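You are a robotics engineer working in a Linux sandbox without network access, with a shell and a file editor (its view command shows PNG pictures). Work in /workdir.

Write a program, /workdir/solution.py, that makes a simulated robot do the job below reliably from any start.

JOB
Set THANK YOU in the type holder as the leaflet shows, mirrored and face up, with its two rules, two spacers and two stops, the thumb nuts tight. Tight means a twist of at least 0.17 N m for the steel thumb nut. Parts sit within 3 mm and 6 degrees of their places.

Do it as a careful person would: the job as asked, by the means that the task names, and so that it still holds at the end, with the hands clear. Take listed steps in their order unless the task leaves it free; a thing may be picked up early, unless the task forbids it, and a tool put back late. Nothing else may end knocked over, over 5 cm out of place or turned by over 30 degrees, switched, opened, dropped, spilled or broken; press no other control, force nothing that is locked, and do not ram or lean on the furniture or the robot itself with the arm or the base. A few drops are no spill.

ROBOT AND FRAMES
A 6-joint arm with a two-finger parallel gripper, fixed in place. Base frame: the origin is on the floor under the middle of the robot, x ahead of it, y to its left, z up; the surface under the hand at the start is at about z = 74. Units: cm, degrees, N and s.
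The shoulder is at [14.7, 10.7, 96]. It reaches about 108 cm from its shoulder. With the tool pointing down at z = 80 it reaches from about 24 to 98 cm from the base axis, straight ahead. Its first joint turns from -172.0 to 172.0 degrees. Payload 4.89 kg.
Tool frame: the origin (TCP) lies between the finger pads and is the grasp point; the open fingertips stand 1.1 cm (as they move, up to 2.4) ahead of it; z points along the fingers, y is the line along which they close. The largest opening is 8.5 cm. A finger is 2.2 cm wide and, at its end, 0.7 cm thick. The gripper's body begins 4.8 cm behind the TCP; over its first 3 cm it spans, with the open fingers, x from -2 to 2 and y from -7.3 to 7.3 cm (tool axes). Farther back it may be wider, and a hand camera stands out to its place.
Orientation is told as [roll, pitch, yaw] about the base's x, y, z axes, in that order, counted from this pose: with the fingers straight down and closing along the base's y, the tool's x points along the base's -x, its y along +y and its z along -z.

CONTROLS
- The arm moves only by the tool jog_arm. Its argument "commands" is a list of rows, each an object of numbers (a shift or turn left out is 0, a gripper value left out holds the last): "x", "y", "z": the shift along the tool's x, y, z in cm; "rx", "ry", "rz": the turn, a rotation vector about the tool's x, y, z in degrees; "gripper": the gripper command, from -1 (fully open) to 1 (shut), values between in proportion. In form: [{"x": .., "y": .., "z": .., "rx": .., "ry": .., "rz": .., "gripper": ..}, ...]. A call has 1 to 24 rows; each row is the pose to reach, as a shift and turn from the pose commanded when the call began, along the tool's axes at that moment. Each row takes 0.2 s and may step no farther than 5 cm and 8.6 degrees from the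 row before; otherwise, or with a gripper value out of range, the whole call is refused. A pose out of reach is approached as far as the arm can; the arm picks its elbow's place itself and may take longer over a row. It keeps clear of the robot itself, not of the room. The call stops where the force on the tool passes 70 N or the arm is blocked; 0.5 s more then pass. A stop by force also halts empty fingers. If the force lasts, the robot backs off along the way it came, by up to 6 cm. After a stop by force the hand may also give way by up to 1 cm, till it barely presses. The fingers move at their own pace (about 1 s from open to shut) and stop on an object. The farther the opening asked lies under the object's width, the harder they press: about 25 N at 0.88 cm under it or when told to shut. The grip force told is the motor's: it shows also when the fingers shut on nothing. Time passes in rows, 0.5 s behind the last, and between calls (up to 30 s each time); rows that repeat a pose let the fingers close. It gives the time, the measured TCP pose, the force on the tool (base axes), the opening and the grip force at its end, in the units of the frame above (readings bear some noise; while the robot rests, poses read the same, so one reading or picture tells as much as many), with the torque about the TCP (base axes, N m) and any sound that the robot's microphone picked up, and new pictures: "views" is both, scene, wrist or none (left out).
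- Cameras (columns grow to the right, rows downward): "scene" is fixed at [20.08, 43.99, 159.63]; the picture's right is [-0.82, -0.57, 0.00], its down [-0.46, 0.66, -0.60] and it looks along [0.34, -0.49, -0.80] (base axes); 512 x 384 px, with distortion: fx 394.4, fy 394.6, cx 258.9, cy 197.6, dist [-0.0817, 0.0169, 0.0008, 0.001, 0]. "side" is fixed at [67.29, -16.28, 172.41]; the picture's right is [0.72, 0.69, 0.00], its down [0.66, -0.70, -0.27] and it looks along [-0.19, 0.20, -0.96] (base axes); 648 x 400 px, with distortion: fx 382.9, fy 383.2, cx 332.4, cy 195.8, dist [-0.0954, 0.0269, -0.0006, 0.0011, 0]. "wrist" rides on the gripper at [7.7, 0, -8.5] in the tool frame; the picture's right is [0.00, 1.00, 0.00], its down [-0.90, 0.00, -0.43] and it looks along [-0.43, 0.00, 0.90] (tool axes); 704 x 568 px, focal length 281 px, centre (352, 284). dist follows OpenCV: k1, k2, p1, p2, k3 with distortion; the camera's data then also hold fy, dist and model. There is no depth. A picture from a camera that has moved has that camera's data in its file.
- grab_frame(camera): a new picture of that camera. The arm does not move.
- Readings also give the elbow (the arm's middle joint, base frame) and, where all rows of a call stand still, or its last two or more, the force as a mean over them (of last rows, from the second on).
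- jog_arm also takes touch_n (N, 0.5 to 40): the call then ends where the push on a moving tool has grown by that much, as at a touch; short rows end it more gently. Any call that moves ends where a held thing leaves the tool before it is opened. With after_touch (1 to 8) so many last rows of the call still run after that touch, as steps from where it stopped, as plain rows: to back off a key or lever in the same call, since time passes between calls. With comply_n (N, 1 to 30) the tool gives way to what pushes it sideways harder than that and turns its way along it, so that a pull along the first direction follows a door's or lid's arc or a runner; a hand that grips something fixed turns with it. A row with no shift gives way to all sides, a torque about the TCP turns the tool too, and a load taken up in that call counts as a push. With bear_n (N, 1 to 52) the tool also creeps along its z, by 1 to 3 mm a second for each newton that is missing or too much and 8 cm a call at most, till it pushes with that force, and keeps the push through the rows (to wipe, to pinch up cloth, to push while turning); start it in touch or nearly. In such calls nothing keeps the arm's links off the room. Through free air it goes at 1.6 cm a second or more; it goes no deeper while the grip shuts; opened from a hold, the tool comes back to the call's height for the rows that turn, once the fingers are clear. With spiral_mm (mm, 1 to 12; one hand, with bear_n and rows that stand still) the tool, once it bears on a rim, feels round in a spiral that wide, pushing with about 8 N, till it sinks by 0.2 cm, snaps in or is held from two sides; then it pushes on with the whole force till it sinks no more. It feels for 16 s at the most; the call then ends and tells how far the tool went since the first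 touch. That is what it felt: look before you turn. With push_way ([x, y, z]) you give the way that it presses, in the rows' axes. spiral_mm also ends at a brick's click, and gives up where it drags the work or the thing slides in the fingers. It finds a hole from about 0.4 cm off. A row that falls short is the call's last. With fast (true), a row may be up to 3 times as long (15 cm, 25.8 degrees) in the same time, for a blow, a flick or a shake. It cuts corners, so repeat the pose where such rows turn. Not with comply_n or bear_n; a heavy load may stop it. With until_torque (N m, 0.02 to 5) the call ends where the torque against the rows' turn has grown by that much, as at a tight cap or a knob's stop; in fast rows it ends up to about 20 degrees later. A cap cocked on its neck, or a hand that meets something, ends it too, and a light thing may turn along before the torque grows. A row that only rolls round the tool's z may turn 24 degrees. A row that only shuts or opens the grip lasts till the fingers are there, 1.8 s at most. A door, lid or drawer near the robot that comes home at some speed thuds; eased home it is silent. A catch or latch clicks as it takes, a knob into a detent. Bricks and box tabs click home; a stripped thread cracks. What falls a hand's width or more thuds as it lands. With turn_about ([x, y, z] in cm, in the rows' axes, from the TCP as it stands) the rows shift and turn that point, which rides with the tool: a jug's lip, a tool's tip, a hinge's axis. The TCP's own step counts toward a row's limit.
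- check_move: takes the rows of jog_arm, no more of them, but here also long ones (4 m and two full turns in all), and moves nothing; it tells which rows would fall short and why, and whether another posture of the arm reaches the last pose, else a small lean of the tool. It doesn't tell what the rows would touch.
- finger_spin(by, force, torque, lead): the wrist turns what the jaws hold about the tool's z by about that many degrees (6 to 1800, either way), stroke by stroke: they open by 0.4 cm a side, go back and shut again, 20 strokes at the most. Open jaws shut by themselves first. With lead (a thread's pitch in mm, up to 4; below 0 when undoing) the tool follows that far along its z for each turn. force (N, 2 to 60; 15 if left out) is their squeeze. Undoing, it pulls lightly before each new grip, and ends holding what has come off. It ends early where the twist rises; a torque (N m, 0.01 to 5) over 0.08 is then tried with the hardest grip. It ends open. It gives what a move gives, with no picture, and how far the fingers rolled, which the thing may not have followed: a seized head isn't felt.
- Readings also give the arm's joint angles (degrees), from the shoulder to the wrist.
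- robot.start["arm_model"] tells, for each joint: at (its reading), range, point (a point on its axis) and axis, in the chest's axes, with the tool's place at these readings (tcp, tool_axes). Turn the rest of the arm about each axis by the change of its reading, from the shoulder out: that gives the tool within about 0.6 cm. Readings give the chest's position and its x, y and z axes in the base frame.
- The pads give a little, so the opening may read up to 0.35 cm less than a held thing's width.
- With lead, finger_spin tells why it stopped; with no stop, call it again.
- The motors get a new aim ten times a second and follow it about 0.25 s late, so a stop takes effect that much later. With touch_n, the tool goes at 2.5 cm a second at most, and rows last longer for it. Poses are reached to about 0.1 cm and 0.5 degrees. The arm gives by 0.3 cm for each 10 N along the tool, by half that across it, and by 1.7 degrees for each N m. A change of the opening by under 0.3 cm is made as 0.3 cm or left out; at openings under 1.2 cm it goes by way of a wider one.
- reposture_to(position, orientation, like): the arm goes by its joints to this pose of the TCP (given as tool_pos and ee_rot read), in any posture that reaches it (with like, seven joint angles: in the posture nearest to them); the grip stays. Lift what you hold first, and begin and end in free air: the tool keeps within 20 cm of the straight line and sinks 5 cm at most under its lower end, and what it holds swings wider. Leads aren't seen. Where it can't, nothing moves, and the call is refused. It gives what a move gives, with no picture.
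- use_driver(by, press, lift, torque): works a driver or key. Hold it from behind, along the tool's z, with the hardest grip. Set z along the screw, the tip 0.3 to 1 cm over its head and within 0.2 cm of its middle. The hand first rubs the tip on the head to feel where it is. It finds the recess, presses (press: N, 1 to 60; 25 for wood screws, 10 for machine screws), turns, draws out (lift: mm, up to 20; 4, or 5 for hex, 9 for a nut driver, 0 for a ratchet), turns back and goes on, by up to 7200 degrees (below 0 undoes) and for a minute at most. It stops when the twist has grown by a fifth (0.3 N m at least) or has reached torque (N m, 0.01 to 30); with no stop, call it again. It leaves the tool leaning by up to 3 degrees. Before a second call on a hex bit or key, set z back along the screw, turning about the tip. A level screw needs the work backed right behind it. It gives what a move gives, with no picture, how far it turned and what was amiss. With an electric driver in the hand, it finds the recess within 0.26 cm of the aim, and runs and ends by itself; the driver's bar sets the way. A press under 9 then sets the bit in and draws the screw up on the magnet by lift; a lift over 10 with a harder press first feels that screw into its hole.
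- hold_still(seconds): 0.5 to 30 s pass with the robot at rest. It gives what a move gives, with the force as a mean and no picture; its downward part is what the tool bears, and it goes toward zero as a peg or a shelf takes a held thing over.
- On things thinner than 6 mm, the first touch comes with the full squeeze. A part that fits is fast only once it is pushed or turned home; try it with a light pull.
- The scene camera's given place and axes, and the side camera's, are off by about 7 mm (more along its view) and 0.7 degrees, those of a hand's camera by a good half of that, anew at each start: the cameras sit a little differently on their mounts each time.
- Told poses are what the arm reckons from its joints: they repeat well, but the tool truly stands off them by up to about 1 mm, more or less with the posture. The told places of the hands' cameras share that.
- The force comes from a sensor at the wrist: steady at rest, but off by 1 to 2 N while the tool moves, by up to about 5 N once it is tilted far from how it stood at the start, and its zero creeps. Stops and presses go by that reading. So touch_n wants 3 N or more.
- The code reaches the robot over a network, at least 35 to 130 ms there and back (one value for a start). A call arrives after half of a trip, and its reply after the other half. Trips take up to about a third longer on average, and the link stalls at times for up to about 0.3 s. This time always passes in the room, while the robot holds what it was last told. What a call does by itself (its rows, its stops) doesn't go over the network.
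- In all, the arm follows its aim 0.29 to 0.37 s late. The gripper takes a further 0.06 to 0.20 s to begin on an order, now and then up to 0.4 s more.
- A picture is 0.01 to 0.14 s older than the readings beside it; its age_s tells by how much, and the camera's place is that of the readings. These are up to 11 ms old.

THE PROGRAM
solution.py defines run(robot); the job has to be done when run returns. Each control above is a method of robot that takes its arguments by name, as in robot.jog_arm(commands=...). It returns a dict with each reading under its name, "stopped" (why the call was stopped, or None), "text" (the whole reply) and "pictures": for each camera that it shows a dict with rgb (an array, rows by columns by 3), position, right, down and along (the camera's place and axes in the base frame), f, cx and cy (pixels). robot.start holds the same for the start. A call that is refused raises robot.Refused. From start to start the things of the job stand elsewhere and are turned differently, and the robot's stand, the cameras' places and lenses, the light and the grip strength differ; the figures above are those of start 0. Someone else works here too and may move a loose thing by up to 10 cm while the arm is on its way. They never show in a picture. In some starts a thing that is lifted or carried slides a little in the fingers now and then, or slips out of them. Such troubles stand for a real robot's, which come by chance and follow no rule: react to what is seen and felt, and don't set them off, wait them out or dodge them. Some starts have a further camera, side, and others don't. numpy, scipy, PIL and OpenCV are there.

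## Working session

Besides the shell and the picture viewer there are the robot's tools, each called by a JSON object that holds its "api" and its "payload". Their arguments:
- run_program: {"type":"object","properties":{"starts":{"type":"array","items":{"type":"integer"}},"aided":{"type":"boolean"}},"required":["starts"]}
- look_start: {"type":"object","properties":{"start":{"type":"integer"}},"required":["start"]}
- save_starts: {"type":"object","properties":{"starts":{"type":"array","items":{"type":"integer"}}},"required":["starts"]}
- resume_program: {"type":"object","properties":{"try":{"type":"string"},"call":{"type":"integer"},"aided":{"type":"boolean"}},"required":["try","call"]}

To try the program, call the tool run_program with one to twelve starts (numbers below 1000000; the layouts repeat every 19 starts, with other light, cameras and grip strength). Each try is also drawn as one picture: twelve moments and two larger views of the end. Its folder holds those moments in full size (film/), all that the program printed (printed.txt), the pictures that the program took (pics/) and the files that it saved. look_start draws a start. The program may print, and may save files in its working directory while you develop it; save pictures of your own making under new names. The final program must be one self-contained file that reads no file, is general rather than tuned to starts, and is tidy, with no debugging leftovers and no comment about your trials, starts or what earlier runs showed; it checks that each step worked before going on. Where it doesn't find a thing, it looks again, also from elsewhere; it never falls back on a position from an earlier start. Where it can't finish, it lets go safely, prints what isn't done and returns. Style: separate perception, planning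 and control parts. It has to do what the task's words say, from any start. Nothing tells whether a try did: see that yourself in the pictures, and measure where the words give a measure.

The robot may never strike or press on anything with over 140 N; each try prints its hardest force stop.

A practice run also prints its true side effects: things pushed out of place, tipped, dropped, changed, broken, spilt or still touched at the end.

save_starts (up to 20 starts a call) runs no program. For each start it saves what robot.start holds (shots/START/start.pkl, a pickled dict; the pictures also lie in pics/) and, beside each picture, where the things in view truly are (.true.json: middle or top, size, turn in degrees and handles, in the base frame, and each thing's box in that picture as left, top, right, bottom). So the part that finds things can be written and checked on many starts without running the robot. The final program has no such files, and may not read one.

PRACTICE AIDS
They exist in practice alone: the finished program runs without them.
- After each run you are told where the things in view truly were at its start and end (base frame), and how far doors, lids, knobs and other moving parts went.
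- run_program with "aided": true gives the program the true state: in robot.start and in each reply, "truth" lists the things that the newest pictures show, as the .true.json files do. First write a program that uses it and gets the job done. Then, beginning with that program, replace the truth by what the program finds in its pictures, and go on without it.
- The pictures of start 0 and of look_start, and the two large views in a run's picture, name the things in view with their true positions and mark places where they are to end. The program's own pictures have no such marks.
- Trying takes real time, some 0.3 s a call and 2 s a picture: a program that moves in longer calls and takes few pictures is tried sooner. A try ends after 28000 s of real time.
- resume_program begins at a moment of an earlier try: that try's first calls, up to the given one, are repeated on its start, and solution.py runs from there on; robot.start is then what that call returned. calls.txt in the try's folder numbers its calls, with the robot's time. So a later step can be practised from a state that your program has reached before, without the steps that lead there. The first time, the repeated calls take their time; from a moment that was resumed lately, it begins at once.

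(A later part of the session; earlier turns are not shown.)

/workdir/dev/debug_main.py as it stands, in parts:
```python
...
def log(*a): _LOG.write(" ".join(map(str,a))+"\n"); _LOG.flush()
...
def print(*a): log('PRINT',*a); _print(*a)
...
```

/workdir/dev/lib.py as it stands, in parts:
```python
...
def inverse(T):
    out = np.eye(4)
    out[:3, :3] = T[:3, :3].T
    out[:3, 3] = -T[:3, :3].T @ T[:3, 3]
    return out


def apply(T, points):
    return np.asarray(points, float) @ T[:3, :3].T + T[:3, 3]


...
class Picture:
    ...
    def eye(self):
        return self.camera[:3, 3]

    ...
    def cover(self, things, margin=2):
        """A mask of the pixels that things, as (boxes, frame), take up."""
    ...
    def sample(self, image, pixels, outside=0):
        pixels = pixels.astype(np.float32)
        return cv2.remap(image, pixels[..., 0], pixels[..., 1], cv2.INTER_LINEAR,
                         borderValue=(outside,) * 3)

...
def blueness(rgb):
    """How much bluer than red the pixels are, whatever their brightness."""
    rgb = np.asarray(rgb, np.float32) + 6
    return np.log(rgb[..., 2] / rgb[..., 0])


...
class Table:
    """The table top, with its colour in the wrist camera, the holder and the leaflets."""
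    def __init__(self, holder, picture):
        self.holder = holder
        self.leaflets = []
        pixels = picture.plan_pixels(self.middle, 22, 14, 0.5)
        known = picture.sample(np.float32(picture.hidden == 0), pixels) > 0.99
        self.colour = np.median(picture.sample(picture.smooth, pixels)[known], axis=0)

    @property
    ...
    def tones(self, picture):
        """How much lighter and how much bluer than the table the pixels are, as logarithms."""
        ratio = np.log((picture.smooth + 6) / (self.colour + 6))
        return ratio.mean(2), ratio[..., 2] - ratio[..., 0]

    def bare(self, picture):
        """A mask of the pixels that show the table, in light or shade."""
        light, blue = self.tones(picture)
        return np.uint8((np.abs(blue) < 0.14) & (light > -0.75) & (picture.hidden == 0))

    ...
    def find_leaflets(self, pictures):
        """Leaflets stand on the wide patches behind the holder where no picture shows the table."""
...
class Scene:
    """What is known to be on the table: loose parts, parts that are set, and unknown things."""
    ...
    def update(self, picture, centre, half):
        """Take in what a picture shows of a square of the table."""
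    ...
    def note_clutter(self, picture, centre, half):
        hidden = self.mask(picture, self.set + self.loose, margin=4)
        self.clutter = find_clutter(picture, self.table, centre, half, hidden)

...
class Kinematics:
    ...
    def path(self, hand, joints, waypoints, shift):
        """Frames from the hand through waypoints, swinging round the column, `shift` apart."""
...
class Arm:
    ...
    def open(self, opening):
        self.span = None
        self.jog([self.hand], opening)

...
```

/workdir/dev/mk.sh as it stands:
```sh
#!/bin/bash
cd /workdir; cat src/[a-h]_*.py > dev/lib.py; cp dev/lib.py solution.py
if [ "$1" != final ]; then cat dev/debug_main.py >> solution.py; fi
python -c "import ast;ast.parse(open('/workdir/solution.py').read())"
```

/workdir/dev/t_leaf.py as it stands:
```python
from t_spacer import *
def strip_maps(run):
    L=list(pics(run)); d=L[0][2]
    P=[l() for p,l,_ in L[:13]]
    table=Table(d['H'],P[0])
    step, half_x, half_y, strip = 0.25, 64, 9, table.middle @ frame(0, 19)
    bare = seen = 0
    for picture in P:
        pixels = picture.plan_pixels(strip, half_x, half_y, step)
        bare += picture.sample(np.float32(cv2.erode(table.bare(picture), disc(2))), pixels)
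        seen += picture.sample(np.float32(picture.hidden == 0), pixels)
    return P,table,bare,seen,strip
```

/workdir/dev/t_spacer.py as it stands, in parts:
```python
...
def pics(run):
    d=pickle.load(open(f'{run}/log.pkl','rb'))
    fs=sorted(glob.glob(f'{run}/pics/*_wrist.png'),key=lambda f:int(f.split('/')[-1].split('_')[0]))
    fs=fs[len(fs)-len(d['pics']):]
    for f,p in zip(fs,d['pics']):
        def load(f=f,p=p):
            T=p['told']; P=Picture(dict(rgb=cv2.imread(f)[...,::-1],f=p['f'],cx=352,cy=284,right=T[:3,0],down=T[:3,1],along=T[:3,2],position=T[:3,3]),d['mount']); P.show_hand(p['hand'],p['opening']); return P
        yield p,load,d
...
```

View /tmp/v.png

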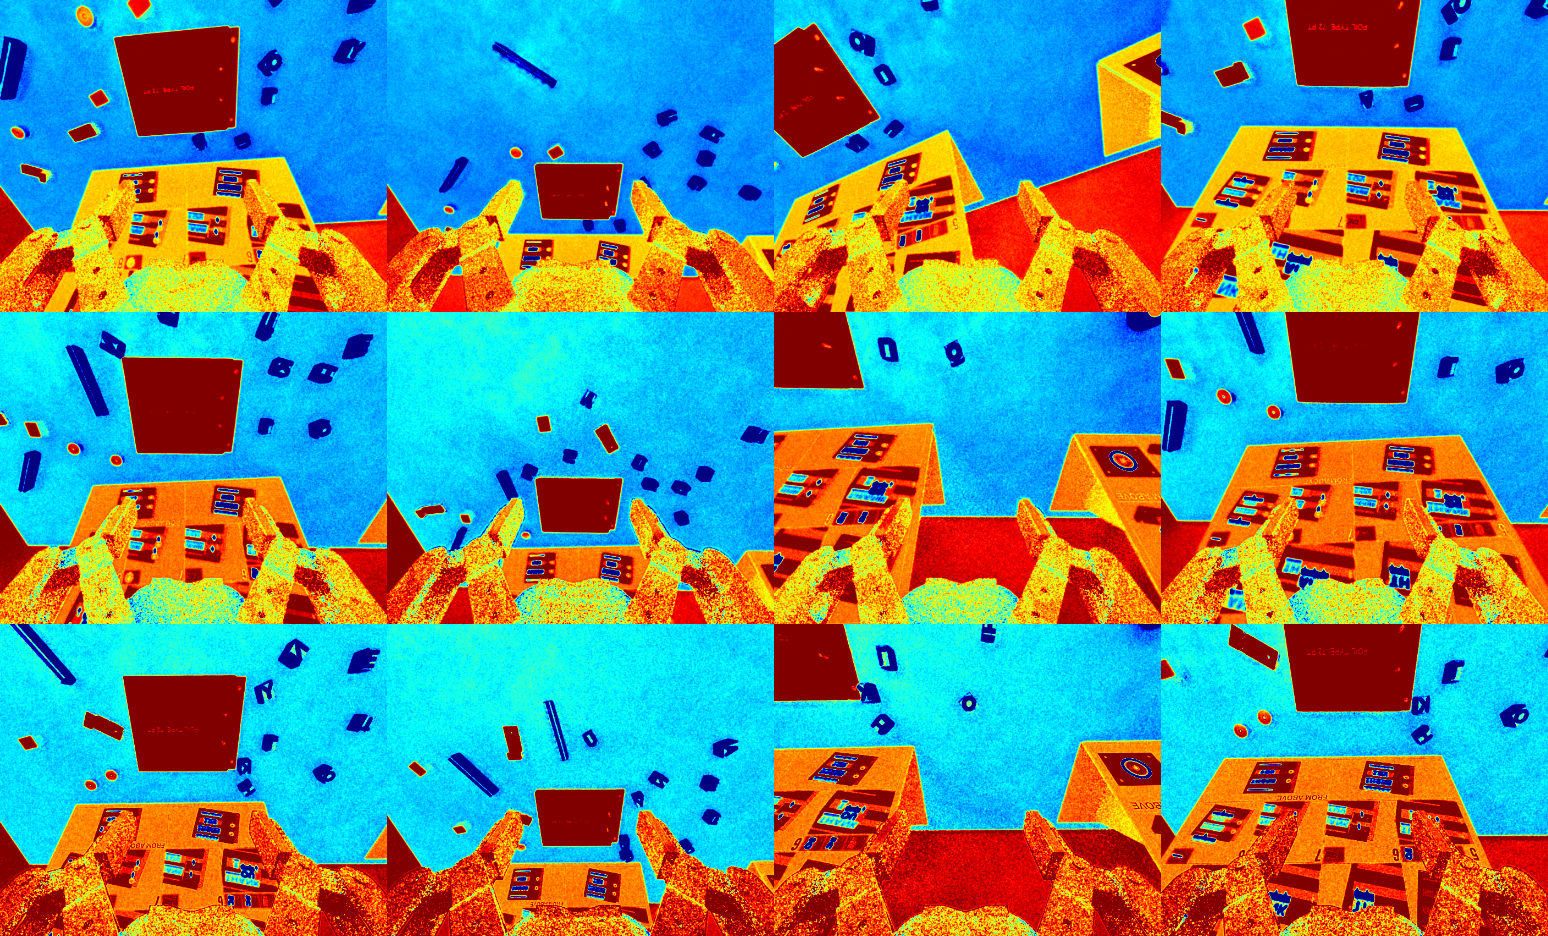

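```bash
cd /workdir; cp dev/lib.py dev/lib_old.py; python - <<'E'
def sub(path, old, new):
    s=open(path).read(); assert s.count(old)==1,(path,old,s.count(old)); open(path,'w').write(s.replace(old,new))
D='src/d_finding.py'
sub(D,"""        known = picture.sample(np.float32(picture.hidden == 0), pixels) > 0.99
        self.colour = np.median(picture.sample(picture.smooth, pixels)[known], axis=0)
""","""        hidden = picture.hidden | picture.cover(self.fixtures)
        known = picture.sample(np.float32(hidden == 0), pixels) > 0.99
        colours = picture.sample(picture.smooth, pixels)[known]
        hues = blueness(colours)
        self.colour = colours[np.abs(hues - np.median(hues)) < 0.04].mean(0)
""")
sub(D,"return np.uint8((np.abs(blue) < 0.14) & (light > -0.75) & (picture.hidden == 0))","return np.uint8((blue > -0.13) & (blue < 0.11) & (light > -0.75) & (picture.hidden == 0))")
E
bash dev/mk.sh; cat > dev/t_surv.py <<'E'
import sys,os,importlib
from t_leaf import *
import lib, lib_old
seen=set(); part=int(sys.argv[1])
for r in sorted(glob.glob('/workdir/runs/0*_start*/log.pkl'))[::-1]:
    run=os.path.dirname(r); n=int(run.split('start')[-1])
    if n in seen or n%2!=part: continue
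    try:
        L=list(pics(run)); d=L[0][2]
        if len(L)<20 or L[0][0]['tag']!=0: continue
        P=[l() for p,l,_ in L[:13]]
    except Exception as e: continue
    seen.add(n); out=[]
    for M in (lib_old,lib):
        t=M.Table(d['H'],P[0]); t.find_leaflets(P); s=M.Scene(t)
        for p in P[:1]+P[5:]: s.update(p,p.eye[:2],26)
        light,blue=t.tones(P[0])
        names=''.join(sorted({'spacer':'s','stop':'p','nut':'n','rule':'r'}.get(q.kind.name,q.kind.name) for q in s.loose))
        cl=[]
        for p,l,_ in L[13:20]:
            if not p['held']: 
                q=l(); s.note_clutter(q,q.hand[:2,3],8); cl.append(len(s.clutter))
        out.append('%s minq %.2f b0 %+.3f l0 %+.2f leaf %s clutter %s'%('ok' if names=='AEHKLNOTUYnnpprrss' else names,min(q.quality for q in s.loose),np.median(blue[t.bare(P[0])>0]),np.median(light[t.bare(P[0])>0]),[(round(b[0][1]-b[0][0],1),round(float(apply(inverse(t.middle),T[:3,3])[1]),1)) for b,T in t.leaflets],sum(cl)))
    print(n,' || '.join(out).replace('np.float64',''),flush=True)
E
cd dev; export OMP_NUM_THREADS=1; (python t_surv.py 0 > /tmp/s0.txt 2>&1 & python t_surv.py 1 > /tmp/s1.txt 2>&1; wait); sort -n /tmp/s0.txt /tmp/s1.txt
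```

```text
0 ok minq 0.79 b0 -0.002 l0 +0.08 leaf [((15.8), 15.5), ((42.0), 16.5)] clutter 59 || ok minq 0.79 b0 +0.004 l0 +0.05 leaf [((15.8), 15.5), ((42.2), 16.3)] clutter 59
1 ok minq 0.81 b0 -0.011 l0 +0.07 leaf [((41.8), 15.2), ((15.8), 16.0)] clutter 0 || ok minq 0.81 b0 +0.002 l0 +0.05 leaf [((42.2), 15.0), ((15.8), 15.5)] clutter 0
2 ok minq 0.77 b0 -0.001 l0 +0.09 leaf [((42.2), 14.2), ((15.8), 15.5)] clutter 0 || ok minq 0.77 b0 +0.006 l0 +0.06 leaf [((42.5), 14.0), ((15.8), 15.5)] clutter 0
3 ok minq 0.70 b0 -0.021 l0 +0.05 leaf [((42.0), 15.5), ((15.8), 16.0)] clutter 0 || ok minq 0.70 b0 +0.001 l0 +0.03 leaf [((42.5), 15.3), ((16.0), 15.5)] clutter 0
4 ok minq 0.83 b0 -0.019 l0 +0.03 leaf [((15.5), 15.8), ((42.0), 15.8)] clutter 0 || ok minq 0.83 b0 -0.001 l0 -0.00 leaf [((15.8), 15.5), ((42.2), 15.8)] clutter 0
5 ok minq 0.72 b0 -0.024 l0 +0.08 leaf [((42.5), 14.8), ((15.8), 15.8)] clutter 0 || ok minq 0.72 b0 -0.001 l0 +0.05 leaf [((42.5), 14.5), ((15.8), 15.5)] clutter 0
6 ok minq 0.78 b0 -0.011 l0 +0.06 leaf [((42.0), 15.8), ((15.8), 15.8)] clutter 0 || ok minq 0.78 b0 +0.003 l0 +0.05 leaf [((42.2), 15.8), ((15.8), 15.5)] clutter 0
7 ok minq 0.72 b0 -0.005 l0 +0.04 leaf [((15.8), 15.6), ((42.0), 16.0)] clutter 0 || ok minq 0.72 b0 -0.001 l0 +0.02 leaf [((15.8), 15.5), ((42.5), 16.0)] clutter 0
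9 ok minq 0.58 b0 -0.013 l0 +0.07 leaf [((42.0), 15.0), ((15.8), 15.7)] clutter 0 || ok minq 0.58 b0 +0.002 l0 +0.03 leaf [((42.5), 15.0), ((15.8), 15.5)] clutter 0
10 ok minq 0.85 b0 -0.023 l0 +0.08 leaf [((15.8), 15.8), ((41.8), 16.0)] clutter 0 || ok minq 0.85 b0 +0.002 l0 +0.04 leaf [((16.0), 15.5), ((42.2), 15.8)] clutter 0
11 ok minq 0.81 b0 -0.018 l0 +0.06 leaf [((15.5), 15.8), ((42.0), 16.0)] clutter 66 || ok minq 0.81 b0 +0.002 l0 +0.02 leaf [((15.8), 15.5), ((42.2), 15.8)] clutter 65
12 ok minq 0.72 b0 -0.012 l0 +0.08 leaf [((42.0), 15.5), ((15.8), 15.8)] clutter 0 || ok minq 0.72 b0 +0.002 l0 +0.06 leaf [((42.2), 15.5), ((15.8), 15.5)] clutter 0
13 ok minq 0.70 b0 -0.014 l0 +0.11 leaf [((42.0), 15.0), ((15.8), 15.8)] clutter 16 || ok minq 0.70 b0 +0.005 l0 +0.07 leaf [((42.5), 15.0), ((15.8), 15.5)] clutter 16
14 ok minq 0.66 b0 -0.011 l0 +0.09 leaf [((41.8), 14.3), ((15.8), 15.8)] clutter 0 || ok minq 0.67 b0 +0.003 l0 +0.06 leaf [((42.2), 14.0), ((15.8), 15.5)] clutter 0
15 ok minq 0.73 b0 -0.018 l0 +0.09 leaf [((43.0), 14.5), ((8.0), 15.8)] clutter 0 || ok minq 0.73 b0 -0.000 l0 +0.06 leaf [((43.5), 14.2), ((8.2), 15.5)] clutter 0
16 ok minq 0.82 b0 -0.010 l0 +0.06 leaf [((15.8), 15.5), ((42.0), 16.5)] clutter 26 || ok minq 0.82 b0 +0.001 l0 +0.03 leaf [((15.8), 15.5), ((42.0), 16.5)] clutter 27
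17 ok minq 0.82 b0 -0.004 l0 +0.08 leaf [((42.0), 15.5), ((15.8), 15.5)] clutter 64 || ok minq 0.82 b0 +0.004 l0 +0.06 leaf [((42.2), 15.5), ((15.8), 15.5)] clutter 64
19 ok minq 0.82 b0 -0.010 l0 +0.07 leaf [((15.8), 16.0), ((42.0), 16.7)] clutter 0 || ok minq 0.82 b0 -0.000 l0 +0.05 leaf [((15.8), 15.5), ((42.2), 16.2)] clutter 0
20 ok minq 0.74 b0 -0.008 l0 +0.10 leaf [((42.2), 15.0), ((15.8), 15.5)] clutter 0 || ok minq 0.74 b0 +0.002 l0 +0.07 leaf [((42.2), 15.0), ((16.0), 15.5)] clutter 0
21 ok minq 0.75 b0 -0.013 l0 +0.07 leaf [((42.2), 14.0), ((15.8), 15.5)] clutter 0 || ok minq 0.75 b0 +0.001 l0 +0.04 leaf [((42.5), 14.0), ((16.0), 15.5)] clutter 0
22 ok minq 0.83 b0 -0.005 l0 +0.08 leaf [((42.0), 15.5), ((15.8), 15.8)] clutter 0 || ok minq 0.83 b0 +0.003 l0 +0.05 leaf [((42.5), 15.3), ((15.8), 15.5)] clutter 0
23 ok minq 0.70 b0 -0.038 l0 +0.07 leaf [] clutter 73 || ok minq 0.70 b0 -0.001 l0 +0.04 leaf [((15.8), 15.5), ((42.0), 15.5)] clutter 0
24 ok minq 0.83 b0 -0.018 l0 +0.06 leaf [((42.5), 14.8), ((15.8), 15.5)] clutter 0 || ok minq 0.83 b0 +0.000 l0 +0.05 leaf [((42.5), 14.5), ((15.8), 15.5)] clutter 0
25 ok minq 0.82 b0 +0.002 l0 +0.06 leaf [((42.2), 15.5), ((15.8), 15.5)] clutter 41 || ok minq 0.82 b0 +0.002 l0 +0.03 leaf [((42.2), 15.5), ((15.8), 15.5)] clutter 41
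26 ok minq 0.72 b0 -0.006 l0 +0.05 leaf [((15.8), 15.5), ((42.0), 16.0)] clutter 25 || ok minq 0.72 b0 +0.001 l0 +0.03 leaf [((16.0), 15.5), ((42.2), 16.0)] clutter 25
27 ok minq 0.81 b0 -0.010 l0 +0.04 leaf [((15.8), 15.8), ((41.8), 15.8)] clutter 89 || ok minq 0.81 b0 +0.000 l0 +0.01 leaf [((15.8), 15.5), ((42.2), 15.5)] clutter 90
28 ok minq 0.72 b0 -0.013 l0 +0.06 leaf [((42.0), 15.0), ((15.8), 15.6)] clutter 0 || ok minq 0.72 b0 +0.000 l0 +0.04 leaf [((42.5), 15.0), ((16.0), 15.2)] clutter 0
```

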